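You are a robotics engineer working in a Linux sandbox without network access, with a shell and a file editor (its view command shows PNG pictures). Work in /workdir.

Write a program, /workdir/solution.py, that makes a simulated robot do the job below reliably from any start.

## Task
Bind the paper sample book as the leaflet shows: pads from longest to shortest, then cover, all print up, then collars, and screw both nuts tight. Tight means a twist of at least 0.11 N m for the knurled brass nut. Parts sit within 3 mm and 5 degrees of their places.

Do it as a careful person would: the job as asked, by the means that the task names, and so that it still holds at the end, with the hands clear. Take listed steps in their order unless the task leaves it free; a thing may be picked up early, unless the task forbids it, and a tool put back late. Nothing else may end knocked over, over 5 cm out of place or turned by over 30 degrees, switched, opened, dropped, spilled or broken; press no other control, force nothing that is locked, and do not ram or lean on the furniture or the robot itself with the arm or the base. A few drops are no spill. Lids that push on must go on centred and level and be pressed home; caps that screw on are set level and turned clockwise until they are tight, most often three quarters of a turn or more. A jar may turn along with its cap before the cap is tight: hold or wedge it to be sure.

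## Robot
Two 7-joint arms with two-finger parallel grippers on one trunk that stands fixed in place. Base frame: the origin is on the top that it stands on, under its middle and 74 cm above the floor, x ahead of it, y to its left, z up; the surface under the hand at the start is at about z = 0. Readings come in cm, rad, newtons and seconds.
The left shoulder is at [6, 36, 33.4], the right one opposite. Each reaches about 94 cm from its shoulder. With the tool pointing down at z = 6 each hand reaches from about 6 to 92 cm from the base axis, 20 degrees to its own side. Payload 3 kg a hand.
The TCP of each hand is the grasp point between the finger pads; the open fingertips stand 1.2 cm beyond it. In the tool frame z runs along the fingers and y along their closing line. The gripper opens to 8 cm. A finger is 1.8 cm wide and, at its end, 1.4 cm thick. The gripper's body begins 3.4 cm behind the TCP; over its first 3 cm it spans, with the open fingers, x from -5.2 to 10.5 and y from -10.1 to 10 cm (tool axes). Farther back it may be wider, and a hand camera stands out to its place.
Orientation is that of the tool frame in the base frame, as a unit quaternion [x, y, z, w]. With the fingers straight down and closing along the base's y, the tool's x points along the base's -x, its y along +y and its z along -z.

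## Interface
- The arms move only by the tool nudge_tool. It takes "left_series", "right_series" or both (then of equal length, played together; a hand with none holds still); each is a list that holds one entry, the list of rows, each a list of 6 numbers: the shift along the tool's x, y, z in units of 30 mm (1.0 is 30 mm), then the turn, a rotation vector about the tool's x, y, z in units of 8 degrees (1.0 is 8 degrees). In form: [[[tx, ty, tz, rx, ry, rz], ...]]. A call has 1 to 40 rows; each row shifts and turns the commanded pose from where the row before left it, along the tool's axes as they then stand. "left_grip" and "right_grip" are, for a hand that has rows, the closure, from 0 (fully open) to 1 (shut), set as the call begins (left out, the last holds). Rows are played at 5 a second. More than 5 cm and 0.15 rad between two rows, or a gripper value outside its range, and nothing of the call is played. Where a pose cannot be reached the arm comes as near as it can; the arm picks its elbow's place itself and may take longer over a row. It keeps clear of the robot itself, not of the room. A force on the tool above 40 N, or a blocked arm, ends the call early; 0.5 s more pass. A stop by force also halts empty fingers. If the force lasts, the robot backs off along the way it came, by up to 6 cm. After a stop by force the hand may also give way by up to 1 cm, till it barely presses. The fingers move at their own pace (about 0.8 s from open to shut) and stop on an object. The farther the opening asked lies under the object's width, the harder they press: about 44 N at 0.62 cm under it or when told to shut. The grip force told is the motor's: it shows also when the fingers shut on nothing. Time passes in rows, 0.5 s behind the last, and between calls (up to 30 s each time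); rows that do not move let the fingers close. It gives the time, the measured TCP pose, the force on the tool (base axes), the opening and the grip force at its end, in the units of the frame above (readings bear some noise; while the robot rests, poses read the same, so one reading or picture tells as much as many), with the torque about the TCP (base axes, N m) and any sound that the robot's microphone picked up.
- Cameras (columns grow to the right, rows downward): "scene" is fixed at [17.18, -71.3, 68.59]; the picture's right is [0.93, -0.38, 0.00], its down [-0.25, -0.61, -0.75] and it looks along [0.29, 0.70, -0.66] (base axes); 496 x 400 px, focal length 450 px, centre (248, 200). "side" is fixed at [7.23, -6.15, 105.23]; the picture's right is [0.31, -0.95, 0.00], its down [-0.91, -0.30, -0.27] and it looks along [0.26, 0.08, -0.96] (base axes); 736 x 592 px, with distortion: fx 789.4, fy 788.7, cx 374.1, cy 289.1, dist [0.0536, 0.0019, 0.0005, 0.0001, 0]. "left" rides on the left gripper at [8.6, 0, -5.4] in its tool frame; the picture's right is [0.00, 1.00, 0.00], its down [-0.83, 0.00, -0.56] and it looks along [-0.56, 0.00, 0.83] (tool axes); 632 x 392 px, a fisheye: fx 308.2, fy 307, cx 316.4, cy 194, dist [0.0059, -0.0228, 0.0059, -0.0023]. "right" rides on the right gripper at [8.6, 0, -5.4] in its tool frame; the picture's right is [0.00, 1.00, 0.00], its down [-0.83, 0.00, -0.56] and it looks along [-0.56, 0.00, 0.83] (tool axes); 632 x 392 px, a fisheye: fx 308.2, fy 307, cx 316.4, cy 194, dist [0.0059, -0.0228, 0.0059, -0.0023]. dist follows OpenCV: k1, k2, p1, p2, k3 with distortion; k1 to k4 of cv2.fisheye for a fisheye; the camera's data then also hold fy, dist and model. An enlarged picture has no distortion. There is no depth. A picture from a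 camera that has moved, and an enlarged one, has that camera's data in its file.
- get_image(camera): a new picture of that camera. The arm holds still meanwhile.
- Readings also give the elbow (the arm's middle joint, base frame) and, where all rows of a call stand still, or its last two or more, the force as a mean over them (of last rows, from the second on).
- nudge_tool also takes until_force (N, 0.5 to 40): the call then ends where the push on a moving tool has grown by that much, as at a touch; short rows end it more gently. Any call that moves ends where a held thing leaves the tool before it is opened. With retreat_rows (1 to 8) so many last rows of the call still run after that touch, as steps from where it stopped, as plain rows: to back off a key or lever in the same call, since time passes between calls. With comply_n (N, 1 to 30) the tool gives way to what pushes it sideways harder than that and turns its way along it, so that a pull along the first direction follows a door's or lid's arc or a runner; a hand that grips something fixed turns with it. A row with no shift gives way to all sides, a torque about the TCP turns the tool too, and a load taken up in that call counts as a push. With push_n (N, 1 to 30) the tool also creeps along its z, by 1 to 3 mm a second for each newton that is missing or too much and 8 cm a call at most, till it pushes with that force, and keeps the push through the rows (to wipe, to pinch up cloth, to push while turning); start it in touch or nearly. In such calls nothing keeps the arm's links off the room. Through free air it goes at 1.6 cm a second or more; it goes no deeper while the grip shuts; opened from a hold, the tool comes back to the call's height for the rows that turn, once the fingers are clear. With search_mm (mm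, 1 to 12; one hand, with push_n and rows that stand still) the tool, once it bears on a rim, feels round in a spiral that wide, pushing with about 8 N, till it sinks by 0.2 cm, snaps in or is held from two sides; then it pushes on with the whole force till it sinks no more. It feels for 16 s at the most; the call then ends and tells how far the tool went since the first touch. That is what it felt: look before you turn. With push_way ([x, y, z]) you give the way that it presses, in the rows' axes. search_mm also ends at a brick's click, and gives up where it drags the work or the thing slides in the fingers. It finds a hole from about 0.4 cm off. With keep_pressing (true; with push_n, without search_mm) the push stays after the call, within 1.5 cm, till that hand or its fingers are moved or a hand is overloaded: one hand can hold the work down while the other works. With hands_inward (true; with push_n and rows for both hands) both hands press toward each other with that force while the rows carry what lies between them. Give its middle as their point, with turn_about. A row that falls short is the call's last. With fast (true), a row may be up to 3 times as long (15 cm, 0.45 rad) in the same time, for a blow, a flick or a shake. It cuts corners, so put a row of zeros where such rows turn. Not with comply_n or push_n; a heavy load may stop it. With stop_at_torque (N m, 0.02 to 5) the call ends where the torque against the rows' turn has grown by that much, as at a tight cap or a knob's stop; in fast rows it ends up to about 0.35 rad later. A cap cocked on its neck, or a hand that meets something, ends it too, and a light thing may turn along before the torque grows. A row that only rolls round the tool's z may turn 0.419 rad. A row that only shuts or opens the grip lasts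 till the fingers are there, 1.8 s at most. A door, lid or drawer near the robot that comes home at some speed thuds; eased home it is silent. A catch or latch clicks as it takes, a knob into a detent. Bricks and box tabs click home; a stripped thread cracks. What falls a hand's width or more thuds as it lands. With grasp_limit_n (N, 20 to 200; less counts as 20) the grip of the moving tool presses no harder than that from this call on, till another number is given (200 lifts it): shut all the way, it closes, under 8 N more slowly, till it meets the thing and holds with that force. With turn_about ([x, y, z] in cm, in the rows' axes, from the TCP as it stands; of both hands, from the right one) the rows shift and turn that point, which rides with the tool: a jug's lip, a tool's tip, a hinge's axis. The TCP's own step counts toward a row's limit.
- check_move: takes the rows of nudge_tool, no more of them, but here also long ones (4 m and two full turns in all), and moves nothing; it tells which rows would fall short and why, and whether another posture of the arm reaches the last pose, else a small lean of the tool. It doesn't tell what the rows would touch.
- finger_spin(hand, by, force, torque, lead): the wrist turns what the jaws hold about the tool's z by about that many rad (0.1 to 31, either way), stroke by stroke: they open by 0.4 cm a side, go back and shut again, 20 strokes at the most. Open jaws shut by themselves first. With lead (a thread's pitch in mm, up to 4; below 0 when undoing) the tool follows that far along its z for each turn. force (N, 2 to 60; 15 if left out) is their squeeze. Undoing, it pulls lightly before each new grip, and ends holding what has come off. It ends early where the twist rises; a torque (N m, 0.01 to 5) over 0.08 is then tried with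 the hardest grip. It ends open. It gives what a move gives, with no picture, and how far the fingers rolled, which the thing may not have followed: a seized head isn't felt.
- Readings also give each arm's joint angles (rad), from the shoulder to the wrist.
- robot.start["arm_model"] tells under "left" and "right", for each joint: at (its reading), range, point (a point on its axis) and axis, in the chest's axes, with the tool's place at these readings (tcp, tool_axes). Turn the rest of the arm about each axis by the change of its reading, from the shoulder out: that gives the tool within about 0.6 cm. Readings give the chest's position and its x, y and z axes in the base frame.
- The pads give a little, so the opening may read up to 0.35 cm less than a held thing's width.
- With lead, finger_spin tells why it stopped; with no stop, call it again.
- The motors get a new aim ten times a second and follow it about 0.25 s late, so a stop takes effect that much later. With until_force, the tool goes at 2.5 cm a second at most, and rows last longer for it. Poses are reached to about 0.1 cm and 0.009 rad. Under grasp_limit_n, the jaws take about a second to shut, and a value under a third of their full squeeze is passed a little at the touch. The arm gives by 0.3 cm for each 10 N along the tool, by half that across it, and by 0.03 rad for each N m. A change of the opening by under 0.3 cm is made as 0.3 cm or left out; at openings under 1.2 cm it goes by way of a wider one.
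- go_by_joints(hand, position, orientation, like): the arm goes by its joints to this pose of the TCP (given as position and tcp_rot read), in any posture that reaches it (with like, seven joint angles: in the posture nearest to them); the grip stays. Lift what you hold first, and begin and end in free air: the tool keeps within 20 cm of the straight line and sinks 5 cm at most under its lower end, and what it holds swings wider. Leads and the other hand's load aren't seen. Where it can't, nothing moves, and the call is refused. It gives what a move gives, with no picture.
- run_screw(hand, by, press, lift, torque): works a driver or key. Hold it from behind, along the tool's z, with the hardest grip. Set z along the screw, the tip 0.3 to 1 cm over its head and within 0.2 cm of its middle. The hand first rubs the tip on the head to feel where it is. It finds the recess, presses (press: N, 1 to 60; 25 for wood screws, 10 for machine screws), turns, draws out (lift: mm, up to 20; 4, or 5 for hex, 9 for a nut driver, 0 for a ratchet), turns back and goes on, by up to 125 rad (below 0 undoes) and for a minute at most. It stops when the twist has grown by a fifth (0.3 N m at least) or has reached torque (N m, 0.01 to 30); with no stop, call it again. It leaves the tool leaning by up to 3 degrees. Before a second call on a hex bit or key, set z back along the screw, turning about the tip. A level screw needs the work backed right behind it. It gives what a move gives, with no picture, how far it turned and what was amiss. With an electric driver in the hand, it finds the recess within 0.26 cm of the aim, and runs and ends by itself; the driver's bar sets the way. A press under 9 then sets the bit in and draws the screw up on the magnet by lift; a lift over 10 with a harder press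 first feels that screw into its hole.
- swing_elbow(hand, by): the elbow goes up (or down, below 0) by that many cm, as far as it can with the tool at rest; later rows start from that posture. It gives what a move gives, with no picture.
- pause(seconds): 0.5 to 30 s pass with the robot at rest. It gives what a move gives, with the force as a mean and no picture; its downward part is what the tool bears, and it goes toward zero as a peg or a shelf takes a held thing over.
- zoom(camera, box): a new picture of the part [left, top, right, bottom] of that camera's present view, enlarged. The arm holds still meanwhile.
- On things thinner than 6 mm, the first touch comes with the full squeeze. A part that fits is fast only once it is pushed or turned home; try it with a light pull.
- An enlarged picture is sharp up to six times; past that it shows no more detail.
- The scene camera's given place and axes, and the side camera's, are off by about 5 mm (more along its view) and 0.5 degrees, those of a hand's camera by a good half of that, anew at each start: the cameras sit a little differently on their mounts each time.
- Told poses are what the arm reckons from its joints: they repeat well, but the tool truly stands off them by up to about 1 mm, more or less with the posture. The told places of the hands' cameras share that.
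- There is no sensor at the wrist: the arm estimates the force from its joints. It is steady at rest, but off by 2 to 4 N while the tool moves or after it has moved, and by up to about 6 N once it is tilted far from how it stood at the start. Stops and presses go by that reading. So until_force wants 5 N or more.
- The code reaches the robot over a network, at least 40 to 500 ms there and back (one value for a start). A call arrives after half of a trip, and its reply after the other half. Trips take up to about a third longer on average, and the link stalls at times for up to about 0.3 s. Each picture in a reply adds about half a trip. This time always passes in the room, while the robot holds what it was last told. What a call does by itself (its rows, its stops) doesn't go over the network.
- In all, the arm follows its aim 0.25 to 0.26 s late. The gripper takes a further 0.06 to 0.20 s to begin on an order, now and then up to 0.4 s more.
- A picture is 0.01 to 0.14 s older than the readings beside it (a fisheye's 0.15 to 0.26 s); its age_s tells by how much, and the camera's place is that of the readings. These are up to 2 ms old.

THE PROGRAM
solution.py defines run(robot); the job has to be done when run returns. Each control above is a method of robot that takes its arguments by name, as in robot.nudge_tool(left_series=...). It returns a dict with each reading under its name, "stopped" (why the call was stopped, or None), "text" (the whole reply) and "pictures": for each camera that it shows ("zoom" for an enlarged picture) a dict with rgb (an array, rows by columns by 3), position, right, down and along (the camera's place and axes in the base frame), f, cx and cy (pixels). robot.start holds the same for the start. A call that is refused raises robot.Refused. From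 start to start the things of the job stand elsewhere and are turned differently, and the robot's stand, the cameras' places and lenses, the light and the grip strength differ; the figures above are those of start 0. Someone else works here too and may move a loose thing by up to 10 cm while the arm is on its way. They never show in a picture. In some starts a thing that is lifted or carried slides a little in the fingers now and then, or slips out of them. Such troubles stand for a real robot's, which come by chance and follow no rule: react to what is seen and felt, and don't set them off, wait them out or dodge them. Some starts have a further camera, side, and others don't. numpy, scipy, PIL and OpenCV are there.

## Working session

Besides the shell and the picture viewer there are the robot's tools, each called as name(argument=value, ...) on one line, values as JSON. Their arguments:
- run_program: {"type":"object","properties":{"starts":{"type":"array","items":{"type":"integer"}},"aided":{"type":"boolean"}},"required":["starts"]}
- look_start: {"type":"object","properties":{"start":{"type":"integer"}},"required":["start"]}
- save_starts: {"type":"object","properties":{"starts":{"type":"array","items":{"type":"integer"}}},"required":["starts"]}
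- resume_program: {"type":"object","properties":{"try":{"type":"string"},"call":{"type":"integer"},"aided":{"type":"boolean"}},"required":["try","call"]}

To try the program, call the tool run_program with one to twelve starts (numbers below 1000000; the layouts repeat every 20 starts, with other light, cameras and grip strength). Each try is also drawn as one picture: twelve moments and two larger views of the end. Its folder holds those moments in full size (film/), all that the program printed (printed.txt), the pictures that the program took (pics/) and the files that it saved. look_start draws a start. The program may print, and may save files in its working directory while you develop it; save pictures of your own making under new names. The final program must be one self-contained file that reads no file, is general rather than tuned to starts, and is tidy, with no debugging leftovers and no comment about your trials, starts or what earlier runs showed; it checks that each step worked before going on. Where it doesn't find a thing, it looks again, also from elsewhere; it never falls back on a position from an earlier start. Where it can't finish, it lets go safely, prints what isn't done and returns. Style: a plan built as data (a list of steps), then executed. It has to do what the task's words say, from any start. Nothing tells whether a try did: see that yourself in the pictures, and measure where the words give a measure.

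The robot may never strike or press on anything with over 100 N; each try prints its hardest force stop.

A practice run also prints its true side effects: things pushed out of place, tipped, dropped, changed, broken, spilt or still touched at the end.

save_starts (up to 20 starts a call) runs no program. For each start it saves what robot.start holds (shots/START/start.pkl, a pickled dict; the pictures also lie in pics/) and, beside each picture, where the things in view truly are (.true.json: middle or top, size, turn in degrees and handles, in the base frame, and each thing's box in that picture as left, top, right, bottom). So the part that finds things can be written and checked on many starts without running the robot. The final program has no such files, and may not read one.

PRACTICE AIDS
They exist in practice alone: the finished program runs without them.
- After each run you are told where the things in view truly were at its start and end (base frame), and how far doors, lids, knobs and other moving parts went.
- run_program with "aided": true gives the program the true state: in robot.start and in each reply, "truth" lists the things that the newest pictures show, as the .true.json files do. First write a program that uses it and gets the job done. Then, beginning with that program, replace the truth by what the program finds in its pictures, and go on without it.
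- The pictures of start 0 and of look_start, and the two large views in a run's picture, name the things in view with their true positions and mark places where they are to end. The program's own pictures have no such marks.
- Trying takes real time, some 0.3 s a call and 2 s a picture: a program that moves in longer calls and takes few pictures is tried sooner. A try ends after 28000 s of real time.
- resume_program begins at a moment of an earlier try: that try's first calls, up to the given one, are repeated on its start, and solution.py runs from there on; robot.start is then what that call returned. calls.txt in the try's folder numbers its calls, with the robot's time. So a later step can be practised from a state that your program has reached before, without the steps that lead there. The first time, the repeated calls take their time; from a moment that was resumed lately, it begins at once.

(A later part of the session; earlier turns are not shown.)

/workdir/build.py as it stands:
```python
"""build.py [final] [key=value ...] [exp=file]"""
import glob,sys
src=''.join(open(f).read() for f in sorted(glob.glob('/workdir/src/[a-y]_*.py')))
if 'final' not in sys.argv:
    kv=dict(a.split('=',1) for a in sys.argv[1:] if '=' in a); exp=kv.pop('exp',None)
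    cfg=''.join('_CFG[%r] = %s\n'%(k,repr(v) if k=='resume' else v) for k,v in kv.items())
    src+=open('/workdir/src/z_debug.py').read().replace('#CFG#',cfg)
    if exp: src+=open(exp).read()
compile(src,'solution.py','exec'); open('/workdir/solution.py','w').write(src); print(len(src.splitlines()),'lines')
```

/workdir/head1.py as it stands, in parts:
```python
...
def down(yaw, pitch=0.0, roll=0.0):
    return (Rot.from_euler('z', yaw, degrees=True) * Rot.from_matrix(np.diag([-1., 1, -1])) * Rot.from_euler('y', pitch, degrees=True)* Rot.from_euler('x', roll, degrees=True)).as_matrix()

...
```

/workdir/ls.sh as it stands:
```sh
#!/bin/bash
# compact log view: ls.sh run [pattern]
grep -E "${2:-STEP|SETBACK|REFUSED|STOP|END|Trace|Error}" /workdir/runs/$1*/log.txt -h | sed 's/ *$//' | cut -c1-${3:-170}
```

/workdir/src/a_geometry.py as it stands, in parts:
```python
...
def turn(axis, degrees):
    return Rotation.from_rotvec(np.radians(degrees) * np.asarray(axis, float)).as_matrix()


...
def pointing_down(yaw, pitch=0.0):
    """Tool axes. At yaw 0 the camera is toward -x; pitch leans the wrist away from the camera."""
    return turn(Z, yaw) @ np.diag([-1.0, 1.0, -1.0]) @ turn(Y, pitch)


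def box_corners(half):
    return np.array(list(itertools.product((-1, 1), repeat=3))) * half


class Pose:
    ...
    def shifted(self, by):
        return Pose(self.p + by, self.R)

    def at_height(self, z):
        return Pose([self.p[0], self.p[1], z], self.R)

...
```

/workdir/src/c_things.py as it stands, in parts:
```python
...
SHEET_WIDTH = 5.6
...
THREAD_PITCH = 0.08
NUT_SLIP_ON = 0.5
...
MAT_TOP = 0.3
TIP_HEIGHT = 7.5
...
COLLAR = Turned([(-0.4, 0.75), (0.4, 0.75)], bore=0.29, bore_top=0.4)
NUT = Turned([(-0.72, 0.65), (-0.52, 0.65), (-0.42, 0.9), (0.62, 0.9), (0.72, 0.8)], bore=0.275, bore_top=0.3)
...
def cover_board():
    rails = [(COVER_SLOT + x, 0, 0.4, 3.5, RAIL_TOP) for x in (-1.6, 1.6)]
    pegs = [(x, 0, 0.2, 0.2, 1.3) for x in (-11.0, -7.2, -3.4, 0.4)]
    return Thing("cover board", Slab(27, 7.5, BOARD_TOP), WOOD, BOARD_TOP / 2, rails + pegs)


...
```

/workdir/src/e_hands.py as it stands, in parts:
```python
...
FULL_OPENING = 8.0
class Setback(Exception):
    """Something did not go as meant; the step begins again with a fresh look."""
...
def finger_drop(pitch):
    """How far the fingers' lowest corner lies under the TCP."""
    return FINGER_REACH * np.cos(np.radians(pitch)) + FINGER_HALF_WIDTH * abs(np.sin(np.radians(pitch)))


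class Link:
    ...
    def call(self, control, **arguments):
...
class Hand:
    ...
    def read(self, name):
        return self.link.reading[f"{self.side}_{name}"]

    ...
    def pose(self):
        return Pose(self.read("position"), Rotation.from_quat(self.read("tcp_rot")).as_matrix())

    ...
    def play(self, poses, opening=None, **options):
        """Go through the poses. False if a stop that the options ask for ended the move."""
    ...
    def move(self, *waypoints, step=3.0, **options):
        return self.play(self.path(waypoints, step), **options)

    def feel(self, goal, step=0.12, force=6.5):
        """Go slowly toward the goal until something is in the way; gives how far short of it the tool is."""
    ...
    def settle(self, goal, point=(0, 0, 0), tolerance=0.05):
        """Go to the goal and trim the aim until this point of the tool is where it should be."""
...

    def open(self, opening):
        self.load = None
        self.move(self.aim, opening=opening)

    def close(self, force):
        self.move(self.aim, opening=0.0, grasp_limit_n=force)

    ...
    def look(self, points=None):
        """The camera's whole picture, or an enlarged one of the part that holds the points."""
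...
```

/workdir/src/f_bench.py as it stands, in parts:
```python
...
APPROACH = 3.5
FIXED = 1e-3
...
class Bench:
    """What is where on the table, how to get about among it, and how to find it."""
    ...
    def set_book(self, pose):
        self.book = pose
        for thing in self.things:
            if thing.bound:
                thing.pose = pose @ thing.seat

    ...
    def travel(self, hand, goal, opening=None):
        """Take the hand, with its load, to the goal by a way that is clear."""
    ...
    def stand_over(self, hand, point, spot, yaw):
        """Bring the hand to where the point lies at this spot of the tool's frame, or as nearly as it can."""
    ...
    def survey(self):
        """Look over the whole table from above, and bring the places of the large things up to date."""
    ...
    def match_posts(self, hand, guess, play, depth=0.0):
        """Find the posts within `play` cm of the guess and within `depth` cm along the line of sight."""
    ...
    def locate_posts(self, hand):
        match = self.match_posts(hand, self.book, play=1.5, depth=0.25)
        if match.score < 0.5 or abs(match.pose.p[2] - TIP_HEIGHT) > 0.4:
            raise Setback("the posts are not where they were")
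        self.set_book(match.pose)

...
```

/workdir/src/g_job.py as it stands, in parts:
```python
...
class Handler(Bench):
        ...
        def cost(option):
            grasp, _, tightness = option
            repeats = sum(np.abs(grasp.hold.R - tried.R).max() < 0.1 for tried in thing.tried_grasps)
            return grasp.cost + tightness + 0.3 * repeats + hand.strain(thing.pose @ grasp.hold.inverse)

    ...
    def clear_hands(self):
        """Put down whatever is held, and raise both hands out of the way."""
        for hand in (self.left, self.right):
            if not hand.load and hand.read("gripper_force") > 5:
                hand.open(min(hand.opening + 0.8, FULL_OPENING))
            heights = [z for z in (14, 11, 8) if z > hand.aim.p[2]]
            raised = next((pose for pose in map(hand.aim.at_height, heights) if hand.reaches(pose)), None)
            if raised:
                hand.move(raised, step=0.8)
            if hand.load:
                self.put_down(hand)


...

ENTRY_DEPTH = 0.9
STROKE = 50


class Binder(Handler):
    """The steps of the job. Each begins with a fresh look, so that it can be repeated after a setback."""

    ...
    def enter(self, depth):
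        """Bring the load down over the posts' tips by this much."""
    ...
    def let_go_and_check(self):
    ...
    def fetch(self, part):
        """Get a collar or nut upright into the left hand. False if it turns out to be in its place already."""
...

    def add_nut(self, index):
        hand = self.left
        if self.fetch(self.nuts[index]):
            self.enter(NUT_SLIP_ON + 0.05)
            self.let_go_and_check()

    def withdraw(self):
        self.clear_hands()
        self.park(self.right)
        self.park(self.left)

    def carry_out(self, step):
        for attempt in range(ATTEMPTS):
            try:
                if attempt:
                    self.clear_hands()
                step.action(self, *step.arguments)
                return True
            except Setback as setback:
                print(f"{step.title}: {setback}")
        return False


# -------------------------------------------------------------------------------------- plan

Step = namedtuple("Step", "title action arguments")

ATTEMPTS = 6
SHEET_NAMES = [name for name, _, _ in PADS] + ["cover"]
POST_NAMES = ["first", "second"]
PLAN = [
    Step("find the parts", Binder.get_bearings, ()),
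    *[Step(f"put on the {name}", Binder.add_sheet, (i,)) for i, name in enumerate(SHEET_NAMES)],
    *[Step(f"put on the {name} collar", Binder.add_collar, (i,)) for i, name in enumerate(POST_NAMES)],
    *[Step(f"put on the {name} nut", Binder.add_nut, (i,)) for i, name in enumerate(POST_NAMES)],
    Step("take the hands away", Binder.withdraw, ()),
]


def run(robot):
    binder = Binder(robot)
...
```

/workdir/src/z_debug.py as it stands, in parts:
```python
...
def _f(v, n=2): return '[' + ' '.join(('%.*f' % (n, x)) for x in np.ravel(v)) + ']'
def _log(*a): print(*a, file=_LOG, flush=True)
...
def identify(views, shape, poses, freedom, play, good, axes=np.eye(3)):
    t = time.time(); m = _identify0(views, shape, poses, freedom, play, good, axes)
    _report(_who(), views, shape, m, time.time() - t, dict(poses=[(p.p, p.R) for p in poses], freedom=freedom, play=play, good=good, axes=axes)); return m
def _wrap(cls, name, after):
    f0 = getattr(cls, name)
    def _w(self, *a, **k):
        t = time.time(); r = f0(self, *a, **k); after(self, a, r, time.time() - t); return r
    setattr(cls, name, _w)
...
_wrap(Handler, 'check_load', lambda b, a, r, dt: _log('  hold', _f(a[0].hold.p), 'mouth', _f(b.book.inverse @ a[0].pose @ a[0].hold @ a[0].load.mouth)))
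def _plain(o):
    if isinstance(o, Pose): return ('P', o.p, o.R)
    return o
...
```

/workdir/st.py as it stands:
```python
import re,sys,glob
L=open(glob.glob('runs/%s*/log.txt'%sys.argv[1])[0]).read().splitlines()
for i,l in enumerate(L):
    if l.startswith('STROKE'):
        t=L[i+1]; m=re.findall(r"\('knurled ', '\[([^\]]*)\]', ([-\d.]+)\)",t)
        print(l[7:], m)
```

```bash
cd /workdir
cat > exp/e4.py <<'EOF'

def _mz(h): return h.read('moment')[2]
def _truth(tag):
    _log('   TRUTH', tag, [(t['name'][:8], _f(t['centre']), t['yaw']) for t in _S['truth'] if 'nut' in t['name'] or 'back' in t['name']])
def _experiment(b):
    L, Rh = b.left, b.right
    b.stand_over(L, b.book.p, (2, 0, 4), 0)
    b.locate_posts(L)
    tool = Pose(b.book @ (-17.6, 0, 0), pointing_down(b.book.yaw, -25)).at_height(MAT_TOP + 0.25 + finger_drop(-25))
    b.travel(Rh, tool.shifted(5 * Z), opening=8)
    Rh.settle(tool.shifted(1.6 * Z), tolerance=0.1)
    _log('short', Rh.feel(Rh.aim.shifted(-1.6 * Z)))
    Rh.close(20); Rh.open(6.0)
    for n in (0, 1):
        nut = b.nuts[n]; z = 7.8
        b.locate_posts(L)
        def at(yaw, z):
            R = pointing_down(b.book.yaw - 90 + yaw)
            return Pose(nut.pose.at_height(z).p - pointing_down(b.book.yaw - 90) @ (0.07, 0, 0.85), R)
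        def see(*a):
            L.look(nut.pose.p + box_corners((1.5, 1.5, 1))); _log('STROKE', *a); _truth('')
        L.move(at(50, z).shifted(2.5 * Z), opening=2.3)
        L.settle(at(50, z))
        off = L.aim.p - at(50, z).p
        for k in range(23 if n == 0 else 27):
            p = at(0, z).p + off
            L.play([Pose(p, at(y, z).R) for y in np.linspace(50, -50, 6)], opening=1.5, grasp_limit_n=200)
            m2 = _mz(L); z -= 0.08 * 100 / 360
            if k >= 20:
                L.open(2.3); m3 = _mz(L); see(k, 'Mz %.2f %.2f z %.2f' % (m2, m3, z))
            L.play([Pose(p, at(y, z).R) for y in np.linspace(-50, 50, 6)] + [at(50, z).shifted(off)], opening=2.3)
        if n == 0:
            for j in range(3):
                L.link.call('finger_spin', hand='left', by=1.5, force=15, torque=0.14, lead=0.8)
                L.aim = L.pose; see('spin', j)
                L.move(at(50, z).shifted(off), opening=2.3)
        for j in range(2 if n == 0 else 4):
            L.move(L.aim, opening=0.0, grasp_limit_n=200 if n == 0 else (28, 35, 44, 200)[j]); m0 = _mz(L); p = L.aim.p; ms = []
            for y in range(44, 13, -6) if n == 0 else (35, 20):
                L.play([Pose(p, at(y + 3, z).R), Pose(p, at(y, z).R)]); ms.append(_mz(L))
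            L.open(2.3); m3 = _mz(L)
            see('hard', j, 'm0 %.2f' % m0, _f(ms), 'opened %.2f' % m3)
            L.move(at(50, z).shifted(off))
        L.move(L.aim.shifted(2.5 * Z)); nut.seat = nut.seat.at_height(7.28 - 7.5); b.set_book(b.book)
        b.stand_over(L, b.book.p, (2, 0, 4), 0)
EOF
python3 build.py resume=025_start0/state14.pkl exp=exp/e4.py limit=1800
```

```text
1614 lines
```

resume_program(try="025_start0", call=666, aided=true)

```text
start 0: the program ran to its end; ended at 1141 s after 204 calls; force stops 0; side effects: book back is still touched; pad purple is still touched; picture: runs/030_start0/film.png
truly, at the start (base frame, cm): back board with posts middle [29.5, 2.0, 3.9], turned -90.0 degrees; purple paper pad middle [32.2, 30.5, 1.9], turned -90.0 degrees; blue paper pad middle [40.8, -26.5, 1.9], turned -90.0 degrees; green paper pad middle [23.6, -26.5, 1.9], turned -90.0 degrees; yellow paper pad middle [49.4, 30.5, 1.9], turned -90.0 degrees; orange paper pad middle [49.4, -26.5, 1.9], turned -90.0 degrees; red paper pad middle [23.6, 30.5, 1.9], turned -90.0 degrees; pink paper pad middle [40.8, 30.5, 1.9], turned -90.0 degrees; white paper pad middle [32.2, -26.5, 1.9], turned -90.0 degrees; front cover middle [45.5, 11.7, 1.8], turned -86.0 degrees; steel collar middle [46.7, -6.5, 1.2], turned -113.0 degrees; steel collar middle [39.5, -5.0, 0.4], turned 124.0 degrees; knurled brass nut middle [49.3, -2.6, 1.5], turned -127.0 degrees; knurled brass nut middle [49.9, 1.1, 1.5], turned 22.0 degrees; sample book leaflet middle [62.6, 2.0, 13.3], turned -90.0 degrees; left pad board middle [36.5, 30.5, 0.8], turned -90.0 degrees
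truly, at the end (base frame, cm): back board with posts middle [29.6, 2.7, 3.9], turned -93.0 degrees; purple paper pad middle [29.6, 2.9, 1.0], turned -93.0 degrees; blue paper pad middle [29.6, 3.6, 1.6], turned -93.0 degrees; green paper pad middle [29.7, 4.3, 2.2], turned -93.0 degrees; yellow paper pad middle [29.7, 5.0, 2.8], turned -93.0 degrees; orange paper pad middle [29.7, 5.7, 3.4], turned -93.0 degrees; red paper pad middle [29.8, 6.4, 4.0], turned -93.0 degrees; pink paper pad middle [29.9, 7.1, 4.6], turned -92.0 degrees; white paper pad middle [29.9, 7.8, 5.1], turned -92.0 degrees; front cover middle [29.9, 8.5, 5.6], turned -93.0 degrees; steel collar middle [28.2, 11.6, 6.1], turned -109.0 degrees; steel collar middle [31.8, 11.4, 6.1], turned 69.0 degrees; knurled brass nut middle [28.2, 11.6, 7.3], turned -167.0 degrees; knurled brass nut middle [31.8, 11.4, 7.3], turned -63.0 degrees; green work mat middle [29.5, 2.0, 0.2], turned -90.0 degrees; cover board middle [46.1, 3.2, 0.8], turned -86.0 degrees
```

```bash
cd /workdir; python3 st.py 030; grep -E "rolled|crack|SETBACK|END|fit|STOP" runs/030_start0/log.txt | cut -c1-420
```

```text
20 Mz -0.10 -0.05 z 7.33 [('28.10 11.40 7.30', '19.0'), ('31.70 11.30 7.80', '60.0')]
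21 Mz 0.08 0.02 z 7.31 [('28.10 11.40 7.30', '-73.0'), ('31.70 11.30 7.80', '60.0')]
22 Mz -0.07 -0.09 z 7.29 [('28.10 11.40 7.30', '-121.0'), ('31.70 11.20 7.80', '60.0')]
spin 0 [('28.10 11.40 7.30', '-123.0'), ('31.70 11.30 7.80', '60.0')]
spin 1 [('28.00 11.50 7.30', '-125.0'), ('31.60 11.30 7.80', '60.0')]
spin 2 [('28.10 11.50 7.30', '-127.0'), ('31.60 11.30 7.80', '60.0')]
hard 0 m0 0.14 [0.36 0.12 0.19 0.13 0.17 0.35] opened 0.05 [('28.10 11.50 7.30', '-162.0'), ('31.70 11.30 7.80', '60.0')]
hard 1 m0 0.12 [0.36 0.18 0.07 0.01 -0.02 0.15] opened -0.05 [('28.20 11.50 7.30', '-167.0'), ('31.70 11.40 7.80', '60.0')]
20 Mz -0.02 -0.01 z 7.33 [('28.10 11.60 7.30', '-166.0'), ('31.70 11.40 7.30', '142.0')]
21 Mz -0.10 -0.07 z 7.31 [('28.20 11.60 7.30', '-167.0'), ('31.80 11.40 7.30', '55.0')]
22 Mz 0.08 0.05 z 7.29 [('28.20 11.60 7.30', '-167.0'), ('31.80 11.40 7.30', '-15.0')]
23 Mz -0.04 -0.01 z 7.27 [('28.40 11.40 7.30', '-167.0'), ('32.00 11.20 7.30', '-26.0')]
24 Mz -0.02 -0.07 z 7.24 [('28.30 11.50 7.30', '-167.0'), ('31.80 11.30 7.30', '-43.0')]
25 Mz -0.03 -0.03 z 7.22 [('28.20 11.60 7.30', '-167.0'), ('31.80 11.40 7.30', '-44.0')]
26 Mz -0.07 -0.10 z 7.20 [('28.20 11.60 7.30', '-167.0'), ('31.80 11.40 7.30', '-44.0')]
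hard 0 m0 -0.10 [-0.14 0.19] opened 0.06 [('28.20 11.60 7.30', '-167.0'), ('31.80 11.40 7.30', '-45.0')]
hard 1 m0 0.01 [-0.05 0.19] opened 0.00 [('28.20 11.60 7.30', '-167.0'), ('31.80 11.40 7.30', '-48.0')]
hard 2 m0 0.07 [0.00 0.15] opened 0.01 [('28.20 11.60 7.30', '-167.0'), ('31.80 11.40 7.30', '-52.0')]
hard 3 m0 -0.09 [0.21 -0.15] opened -0.12 [('28.20 11.60 7.30', '-167.0'), ('31.80 11.40 7.30', '-63.0')]
  fit001 match_posts<locate_posts s0.90 [29.77 11.26 7.56] y88.4 T0.0 0.1s 
  fit002 match_posts<locate_posts s0.91 [29.79 11.26 7.55] y87.8 T0.0 0.1s 
  #739 l  t918.3 r588 [28.08 11.35 8.09] y19 p0 o2.77/0 F[-0 2 -0] M[-0.03 -0.05 0.03] STOP the twist at the wrist rose to the torque asked for  fingers rolled: 0.384 | strokes: 2 | stopped: the twist at the wrist rose to the torque asked for 
  #742 l  t934.2 r660 [28.15 11.39 8.09] y-19 p-0 o2.77/0 F[1 1 -1] M[-0.19 0.02 -0.05] STOP the twist at the wrist rose to the torque asked for  fingers rolled: 1.065 | strokes: 3 | stopped: the twist at the wrist rose to the torque asked for 
  #745 l  t953.4 r754 [28.06 11.41 8.12] y-47 p0 o2.81/0 F[-1 2 -1] M[-0.09 -0.14 0.02]   fingers rolled: 1.501 | strokes: 3 
  fit003 match_posts<locate_posts s0.91 [29.94 11.38 7.57] y86.9 T0.0 0.1s 
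== END real 1523
```

```bash
cd /workdir
python3 - <<'EOF'
s=open('src/e_hands.py').read()
s=s.replace('''    def open(self, opening):
''','''    def roll(self, degrees, opening):
        """Set the fingers, then turn about the tool's axis; clockwise from above if it points down."""
        angles = np.linspace(0, degrees, int(abs(degrees) / 21) + 2)
        self.play([self.aim @ Pose(R=turn(Z, angle)) for angle in angles], opening, grasp_limit_n=200)

    def open(self, opening):
''')
open('src/e_hands.py','w').write(s)

s=open('src/f_bench.py').read()
s=s.replace('''        match = self.match_posts(hand, self.book, play=1.5, depth=0.25)
''','''        match = self.match_posts(hand, self.book, play=1.5, depth=0 if self.nuts[0].bound else 0.25)
''')
open('src/f_bench.py','w').write(s)

s=open('src/g_job.py').read()
s=s.replace('''ENTRY_DEPTH = 0.9
STROKE = 50
''','''ENTRY_DEPTH = 0.9
STROKE = 50
NUT_CLEAR, NUT_LIGHT_GRIP, NUT_HARD_GRIP = 2.3, 1.5, 0.0
TIGHT = 0.11
TWIST_MARGIN = 0.03
''')
s=s.replace('''    def add_nut(self, index):
        hand = self.left
        if self.fetch(self.nuts[index]):
            self.enter(NUT_SLIP_ON + 0.05)
            self.let_go_and_check()
''','''    def add_nut(self, index):
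        if self.fetch(self.nuts[index]):
            self.enter(NUT_SLIP_ON + 0.05)
            self.let_go_and_check()

    def astride_book(self):
        """The right hand's pose with a finger on either side of the book's far end, well away from the nuts."""
        height = self.book.p[2] - TIP_HEIGHT + MAT_TOP + 0.25 + finger_drop(-25)
        return Pose(self.book @ (-17.6 * X), pointing_down(self.book.yaw, -25)).at_height(height)

    def steady_book(self):
        """Set the right hand astride the book, so that it cannot turn along with a nut."""
        hand = self.right
        if np.linalg.norm(hand.aim.p - self.astride_book().p) < 1.5:
            return
        self.survey()
        self.stand_over(self.left, self.book.p, (2, 0, 4), self.book.yaw - 90)
        self.travel(hand, self.astride_book().shifted(5 * Z), opening=FULL_OPENING)
        self.locate_posts(self.left)
        hand.settle(self.astride_book().shifted(2.5 * Z), tolerance=0.15)
        if hand.feel(hand.aim.shifted(-2.5 * Z)) > 0.3:
            raise Setback("the right hand landed on the book")

    def around_nut(self, index, yaw):
        """The left hand's pose for turning a nut; within the stroke its fingers miss the other one."""
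        middle = self.book @ self.collars[index].seat.p + (COLLAR.half[2] + NUT.half[2]) * Z
        return Pose(middle + 0.85 * Z, pointing_down(self.book.yaw - 90 + yaw))

    def gap_under_nut(self, index):
        """Look at a nut from two sides; gives how far it is off its collar."""
        hand, nut, views = self.left, self.nuts[index], []
        for yaw in (-STROKE, STROKE):
            self.travel(hand, self.around_nut(index, yaw).shifted(APPROACH * Z), opening=NUT_CLEAR)
            self.locate_posts(hand)
            views.append(hand.look(nut.pose.p + box_corners((1.5, 1.5, 1))))
        match = identify(views, NUT, [nut.pose], (0.3, 0.3, 0.4, 2, 2, FIXED), play=0.8, good=0.7)
        if match.score < 0.5:
            raise Setback("the nut is not to be seen on its post")
        nut.seat = nut.seat.at_height(match.pose.p[2] - self.book.p[2])
        self.locate_posts(hand)
        return (nut.seat @ nut.mouth - self.collars[index].seat.p)[2] - COLLAR.half[2]

    def reach_for_nut(self, index):
        hand, tool = self.left, self.around_nut(index, STROKE)
        hand.settle(tool.shifted(2.2 * Z))
        if hand.feel(hand.aim.shifted(-2.2 * Z), step=0.2) > 0.3:
            raise Setback("the fingers landed on a nut")
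        hand.settle(tool)

    def leave_nut(self):
        self.left.move(self.left.aim.shifted(APPROACH * Z), step=0.8)

    def run_nut_down(self, index):
        """Spin a nut down to its collar, with a grip so light that it slips once the nut is snug."""
        hand, nut = self.left, self.nuts[index]
        advance = THREAD_PITCH * 2 * STROKE / 360
        self.steady_book()
        for _ in range(4):
            gap = self.gap_under_nut(index)
            if gap < 0.1:
                return
            self.reach_for_nut(index)
            for _ in range(round(gap / advance)):
                hand.roll(2 * STROKE, NUT_LIGHT_GRIP)
                hand.roll(-2 * STROKE, NUT_CLEAR)
                nut.seat = nut.seat.shifted(-advance * Z)
            self.leave_nut()
        raise Setback("the nut does not go down")

    def try_twist(self):
        """Give the nut a short, hard twist. The torque that goes as the fingers open is what it stood."""
        hand = self.left
        hand.roll(6, NUT_HARD_GRIP)
        twisting = hand.read("moment")[2]
        hand.open(NUT_CLEAR)
        return twisting - hand.read("moment")[2]

    def tighten_nut(self, index):
        hand, twists = self.left, []
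        self.steady_book()
        self.right.close(20)
        if abs(self.right.opening - SHEET_WIDTH) > 0.4:
            raise Setback("the right hand has no hold of the book")
        if self.gap_under_nut(index) > 0.2:
            raise Setback("the nut is not down on its collar")
        self.reach_for_nut(index)
        for _ in range(12):
            hand.roll(2 * STROKE - 18, NUT_HARD_GRIP)
            hand.open(NUT_CLEAR)
            twists += [self.try_twist() for _ in range(3)]
            if sorted(twists)[-2] >= TIGHT + TWIST_MARGIN:
                self.leave_nut()
                print(f"The {POST_NAMES[index]} nut stands a twist of {max(twists):.2f} N m.")
                return
            hand.roll(-2 * STROKE, NUT_CLEAR)
        raise Setback("the nut does not come tight")
''')
s=s.replace('''    Step("take the hands away"''','''    *[Step(f"run the {name} nut down", Binder.run_nut_down, (i,)) for i, name in enumerate(POST_NAMES)],
    *[Step(f"tighten the {name} nut", Binder.tighten_nut, (i,)) for i, name in enumerate(POST_NAMES)],
    *[Step(f"go over the {name} nut again", Binder.tighten_nut, (i,)) for i, name in enumerate(POST_NAMES)],
    Step("take the hands away"''')
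s=s.replace("hand.open(min(hand.opening + 0.8, FULL_OPENING))","hand.open(min(1.3 * hand.opening, FULL_OPENING))")
open('src/g_job.py','w').write(s)
s=open('src/z_debug.py').read()
s=s.replace("def _plain(o):","""_wrap(Binder, 'try_twist', lambda b, a, r, dt: _log('  TWIST %.2f' % r))
_wrap(Binder, 'gap_under_nut', lambda b, a, r, dt: _log('  GAP', a[0], '%.2f' % r, [(_f(t['centre']), t['yaw']) for t in _S.get('truth') or [] if 'nut' in t['name'] or 'back' in t['name']]))
def _plain(o):""")
open('src/z_debug.py','w').write(s)
EOF
python3 build.py resume=025_start0/state14.pkl limit=2400
```

```text
1673 lines
```

resume_program(try="025_start0", call=666, aided=true)

```text
start 0: the program ran to its end; ended at 1212 s after 314 calls; force stops 0; side effects: book back is still touched; pad purple is still touched; pad blue is still touched; picture: runs/031_start0/film.png
truly, at the start (base frame, cm): back board with posts middle [29.5, 2.0, 3.9], turned -90.0 degrees; purple paper pad middle [32.2, 30.5, 1.9], turned -90.0 degrees; blue paper pad middle [40.8, -26.5, 1.9], turned -90.0 degrees; green paper pad middle [23.6, -26.5, 1.9], turned -90.0 degrees; yellow paper pad middle [49.4, 30.5, 1.9], turned -90.0 degrees; orange paper pad middle [49.4, -26.5, 1.9], turned -90.0 degrees; red paper pad middle [23.6, 30.5, 1.9], turned -90.0 degrees; pink paper pad middle [40.8, 30.5, 1.9], turned -90.0 degrees; white paper pad middle [32.2, -26.5, 1.9], turned -90.0 degrees; front cover middle [45.5, 11.7, 1.8], turned -86.0 degrees; steel collar middle [46.7, -6.5, 1.2], turned -113.0 degrees; steel collar middle [39.5, -5.0, 0.4], turned 124.0 degrees; knurled brass nut middle [49.3, -2.6, 1.5], turned -127.0 degrees; knurled brass nut middle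 [49.9, 1.1, 1.5], turned 22.0 degrees; sample book leaflet middle [62.6, 2.0, 13.3], turned -90.0 degrees; left pad board middle [36.5, 30.5, 0.8], turned -90.0 degrees
truly, at the end (base frame, cm): back board with posts middle [29.7, 2.5, 3.9], turned -93.0 degrees; purple paper pad middle [29.7, 2.7, 1.0], turned -92.0 degrees; blue paper pad middle [29.7, 3.4, 1.6], turned -92.0 degrees; green paper pad middle [29.8, 4.1, 2.2], turned -92.0 degrees; yellow paper pad middle [29.8, 4.8, 2.8], turned -92.0 degrees; orange paper pad middle [29.9, 5.5, 3.3], turned -92.0 degrees; red paper pad middle [29.9, 6.2, 3.9], turned -92.0 degrees; pink paper pad middle [30.0, 6.9, 4.5], turned -92.0 degrees; white paper pad middle [30.0, 7.6, 5.1], turned -92.0 degrees; front cover middle [30.0, 8.3, 5.6], turned -92.0 degrees; steel collar middle [28.3, 11.3, 6.1], turned -108.0 degrees; steel collar middle [31.9, 11.2, 6.1], turned 69.0 degrees; knurled brass nut middle [28.3, 11.4, 7.2], turned 113.0 degrees; knurled brass nut middle [31.9, 11.2, 7.2], turned 151.0 degrees; green work mat middle [29.5, 2.0, 0.2], turned -90.0 degrees; cover board middle [46.1, 3.2, 0.8], turned -86.0 degrees
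The first nut stands a twist of 0.31 N m.
The second nut stands a twist of 0.23 N m.
The first nut stands a twist of 0.32 N m.
```

```bash
cd /workdir; ./ls.sh 031 "STEP|SETBACK|REFUSED|STOP|END|Trace|Error|TWIST|GAP|crack|gap_under_nut s|r close" 190; cat runs/031_start0/printed.txt
```

```text
== STEP 14 run the first nut down calls 666 clock 765 real 0
  fit004 match_posts<locate_posts<gap_under_nut s0.82 [29.80 11.25 7.50] y88.7 T0.0 0.1s
  fit005 match_posts<locate_posts<gap_under_nut s0.85 [29.84 11.23 7.50] y88.2 T0.0 0.1s
  fit007 match_posts<locate_posts<gap_under_nut s0.85 [29.85 11.24 7.50] y88.5 T0.0 0.1s
  GAP 0 0.42 [('[29.60 2.50 3.90]', -91.0), ('[28.00 11.30 7.80]', -69.0), ('[31.60 11.30 7.80]', 61.0)]
  fit008 match_posts<locate_posts<gap_under_nut s0.80 [29.84 11.21 7.50] y87.8 T0.0 0.1s
  fit009 match_posts<locate_posts<gap_under_nut s0.85 [29.90 11.23 7.50] y87.6 T0.0 0.1s
  fit011 match_posts<locate_posts<gap_under_nut s0.84 [29.90 11.25 7.50] y87.9 T0.0 0.1s
  GAP 0 0.01 [('[29.50 2.50 3.90]', -92.0), ('[28.00 11.40 7.30]', -157.0), ('[31.60 11.30 7.80]', 61.0)]
== STEP 15 run the second nut down calls 743 clock 890 real 321
  fit012 match_posts<locate_posts<gap_under_nut s0.85 [29.84 11.26 7.50] y87.4 T0.0 0.1s
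  fit013 match_posts<locate_posts<gap_under_nut s0.84 [29.90 11.24 7.50] y88.1 T0.0 0.1s
  fit015 match_posts<locate_posts<gap_under_nut s0.85 [29.89 11.24 7.50] y88.0 T0.0 0.1s
  GAP 1 0.41 [('[29.50 2.50 3.90]', -92.0), ('[28.00 11.40 7.30]', -157.0), ('[31.60 11.30 7.80]', 61.0)]
  fit016 match_posts<locate_posts<gap_under_nut s0.86 [29.89 11.28 7.50] y87.6 T0.0 0.1s
  fit017 match_posts<locate_posts<gap_under_nut s0.86 [29.91 11.24 7.50] y88.3 T0.0 0.1s
  fit019 match_posts<locate_posts<gap_under_nut s0.85 [29.92 11.25 7.50] y88.5 T0.0 0.1s
  GAP 1 0.00 [('[29.70 2.50 3.90]', -91.0), ('[28.10 11.40 7.30]', -157.0), ('[31.70 11.30 7.40]', 79.0)]
== STEP 16 tighten the first nut calls 804 clock 994 real 633
  #805 r close<tighten_nut t997.3 r641 [29.29 -6.41 2.03] y88 p-25 o5.58/17 F[0 -2 -1] M[0.02 0.12 -0.04]
  fit020 match_posts<locate_posts<gap_under_nut s0.82 [29.88 11.28 7.50] y87.7 T0.0 0.1s
  fit021 match_posts<locate_posts<gap_under_nut s0.83 [29.91 11.25 7.50] y88.1 T0.0 0.1s
  fit023 match_posts<locate_posts<gap_under_nut s0.81 [29.92 11.27 7.50] y88.1 T0.0 0.1s
  GAP 0 -0.00 [('[29.60 2.50 3.90]', -92.0), ('[28.10 11.40 7.30]', -157.0), ('[31.70 11.30 7.40]', 79.0)]
  TWIST -0.01
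  TWIST -0.04
  TWIST -0.09
  TWIST 0.06
  TWIST 0.06
  TWIST -0.01
  TWIST 0.05
  TWIST 0.06
  TWIST 0.07
  TWIST 0.06
  TWIST 0.17
  TWIST 0.10
  TWIST 0.31
  TWIST 0.16
  TWIST 0.20
== STEP 17 tighten the second nut calls 865 clock 1077 real 1431
  #866 r close<tighten_nut t1077.5 r1434 [29.30 -6.40 2.05] y88 p-25 o5.58/17 F[-1 -2 -1] M[0.10 -0.02 -0.13]
  fit024 match_posts<locate_posts<gap_under_nut s0.82 [29.95 11.30 7.50] y86.2 T0.0 0.1s
  fit025 match_posts<locate_posts<gap_under_nut s0.82 [29.96 11.27 7.50] y88.6 T0.0 0.1s
  fit027 match_posts<locate_posts<gap_under_nut s0.86 [29.96 11.26 7.50] y88.4 T0.0 0.1s
  GAP 1 0.04 [('[29.60 2.50 3.90]', -92.0), ('[28.10 11.40 7.20]', 114.0), ('[31.70 11.30 7.40]', 79.0)]
  TWIST -0.01
  TWIST -0.01
  TWIST -0.02
  TWIST 0.01
  TWIST 0.04
  TWIST 0.02
  TWIST -0.02
  TWIST 0.02
  TWIST 0.01
  TWIST -0.02
  TWIST -0.02
  TWIST -0.02
  TWIST 0.03
  TWIST 0.08
  TWIST 0.04
  TWIST 0.06
  TWIST 0.16
  TWIST 0.23
== STEP 18 go over the first nut again calls 936 clock 1164 real 2076
  #937 r close<tighten_nut t1164.4 r2080 [29.28 -6.39 2.04] y88 p-25 o5.58/18 F[-0 -1 -1] M[0.10 -0.10 -0.15]
  fit028 match_posts<locate_posts<gap_under_nut s0.73 [29.93 11.37 7.50] y87.3 T0.0 0.3s
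  fit029 match_posts<locate_posts<gap_under_nut s0.75 [29.94 11.20 7.50] y87.4 T0.0 0.1s
  fit031 match_posts<locate_posts<gap_under_nut s0.71 [30.03 11.29 7.50] y87.6 T0.0 0.3s
  GAP 0 -0.12 [('[29.60 2.50 3.90]', -92.0), ('[28.10 11.40 7.20]', 115.0), ('[31.70 11.20 7.20]', -151.0)]
  TWIST 0.24
  TWIST 0.32
  TWIST 0.05
== STEP 19 go over the second nut again calls 962 clock 1193 real 2269
  #963 r close<tighten_nut t1193.5 r2274 [29.30 -6.39 2.03] y88 p-25 o5.58/18 F[-2 -2 -0] M[0.17 -0.23 -0.27]
  fit032 match_posts<locate_posts<gap_under_nut s0.61 [29.88 11.44 7.50] y88.6 T0.0 0.4s
  fit033 match_posts<locate_posts<gap_under_nut s0.59 [29.89 11.17 7.50] y86.0 T0.0 0.4s
  fit035 match_posts<locate_posts<gap_under_nut s0.85 [30.00 11.24 7.50] y87.9 T0.0 0.1s
  GAP 1 -0.20 [('[29.70 2.50 3.90]', -92.0), ('[28.20 11.40 7.20]', 114.0), ('[31.80 11.20 7.20]', -151.0)]
== END real 2407
The first nut stands a twist of 0.31 N m.
The second nut stands a twist of 0.23 N m.
The first nut stands a twist of 0.32 N m.
```

```bash
cd /workdir
python3 - <<'EOF'
s=open('src/g_job.py').read()
a=s.index("    def gap_under_nut"); b=s.index("    def withdraw")
s=s[:a]+'''    def hover_over_nut(self, index, yaw):
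        self.travel(self.left, self.around_nut(index, yaw).shifted(APPROACH * Z), opening=NUT_CLEAR)

    def gap_under_nut(self, index):
        """Look at a nut from two sides; gives how far it is off its collar, below 0 once it squeezes the pads."""
        hand, nut, views = self.left, self.nuts[index], []
        for yaw in (-STROKE, STROKE):
            self.hover_over_nut(index, yaw)
            self.locate_posts(hand)
            views.append(hand.look(nut.pose.p + box_corners((1.5, 1.5, 1))))
        match = identify(views, NUT, [nut.pose], (0.3, 0.3, 0.4, 2, 2, FIXED), play=0.8, good=0.7)
        if match.score < 0.5:
            raise Setback("the nut is not to be seen on its post")
        nut.seat = nut.seat.at_height(match.pose.p[2] - self.book.p[2])
        return (nut.seat @ nut.mouth - self.collars[index].seat.p)[2] - COLLAR.half[2]

    def reach_for_nut(self, index):
        hand = self.left
        self.hover_over_nut(index, STROKE)
        self.locate_posts(hand)
        tool = self.around_nut(index, STROKE)
        hand.settle(tool.shifted(2.2 * Z))
        if hand.feel(hand.aim.shifted(-2.2 * Z), step=0.25) > 0.3:
            raise Setback("the fingers landed on a nut")

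    def leave_nut(self):
        self.left.move(self.left.aim.shifted(APPROACH * Z), step=1.2)

    def run_nut_down(self, index):
        """Spin a nut down onto its collar, with a grip so light that it slips once the nut is snug."""
        hand, nut = self.left, self.nuts[index]
        advance = THREAD_PITCH * 2 * STROKE / 360
        self.steady_book()
        for _ in range(4):
            gap = self.gap_under_nut(index)
            if gap < 0.06:
                return
            self.reach_for_nut(index)
            for _ in range(round((gap + STACK_GIVE) / advance)):
                hand.roll(2 * STROKE, NUT_LIGHT_GRIP)
                hand.roll(-2 * STROKE, NUT_CLEAR)
                nut.seat = nut.seat.shifted(-advance * Z)
            self.leave_nut()
        raise Setback("the nut does not go down")

    def try_twist(self):
        """Give the nut a short, hard twist. The torque that goes as the fingers open is what it stood."""
        hand = self.left
        hand.roll(TRIAL_TURN, NUT_HARD_GRIP)
        twisting = hand.read("moment")[2]
        hand.open(NUT_CLEAR)
        return twisting - hand.read("moment")[2]

    def tighten_nut(self, index):
        """Turn the nut with the hardest grip until it has twice stood the twist asked for, and one stroke more."""
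        hand, twists = self.left, []
        self.steady_book()
        self.hover_over_nut(index, STROKE)
        self.right.close(20)
        if abs(self.right.opening - SHEET_WIDTH) > 0.4:
            raise Setback("the right hand has no hold of the book")
        self.reach_for_nut(index)
        for _ in range(12):
            hand.roll(2 * STROKE - 3 * TRIAL_TURN, NUT_HARD_GRIP)
            hand.open(NUT_CLEAR)
            if sum(twist >= TIGHT + TWIST_MARGIN for twist in twists) >= 2:
                self.right.open(FULL_OPENING)
                self.leave_nut()
                print(f"The {POST_NAMES[index]} nut stood a twist of {max(twists):.2f} N m.")
                self.nuts[index].seat = self.nuts[index].seat.shifted(-STACK_GIVE * Z)
                return
            twists += [self.try_twist() for _ in range(3)]
            hand.roll(-2 * STROKE, NUT_CLEAR)
        raise Setback("the nut does not come tight")

'''+s[b:]
s=s.replace('''TWIST_MARGIN = 0.03
''','''TWIST_MARGIN = 0.03
TRIAL_TURN = 6
STACK_GIVE = 0.08
''')
s=s.replace('''    *[Step(f"go over the {name} nut again", Binder.tighten_nut, (i,)) for i, name in enumerate(POST_NAMES)],
''','')
open('src/g_job.py','w').write(s)
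EOF
cat > exp/e5.py <<'EOF'

def _pack(v): return dict(rgb=cv2.imencode('.jpg', v.rgb, [1, 97])[1], free=cv2.imencode('.png', v.free)[1], p=v.camera.p, R=v.camera.R, focal=v.focal, centre=v.centre, dist=v.dist)
def _collect(self, parts, near, stretches):
    D = dict(overview=_pack(self.overview), things=[(t.name, _plain(t.pose)) for t in self.things], book=_plain(self.book), tiles=[], close=[], truth=self.left.link.robot.start['truth'])
    mid = self.cover_board.pose.p * (1, 1, 0) + 0.7 * Z
    for y, spots in ((-9, ((1, 0, 16), (-5, 0, 9))), (9, ((-5, 0, 9), (1, 0, 16)))):
        for spot in spots:
            middle = mid + y * Y
            self.stand_over(self.left, middle, spot, 0)
            for tile in (middle - 4.5 * Y, middle + 4.5 * Y):
                D['tiles'].append((tile, spot, _pack(self.left.look(tile + box_corners((8.5, 5.5, 0))))))
    for t in D['truth']:
        if 'nut' in t['name'] or 'collar' in t['name']:
            near = np.array(t['centre']); vs = []
            try:
                for spot in ((-2, -2, 7), (1, 4, 6)):
                    self.stand_over(self.left, near, spot, 0)
                    vs.append(_pack(self.left.look(near + box_corners((1.5, 1.5, 1)))))
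            except Setback: pass
            D['close'].append((t, vs))
    D['truth_end'] = _S['truth']
    pickle.dump(D, open('small.pkl', 'wb'))
Bench.sweep_for = _collect
EOF
python3 build.py stop=1 exp=exp/e5.py limit=900
```

```text
1703 lines
```

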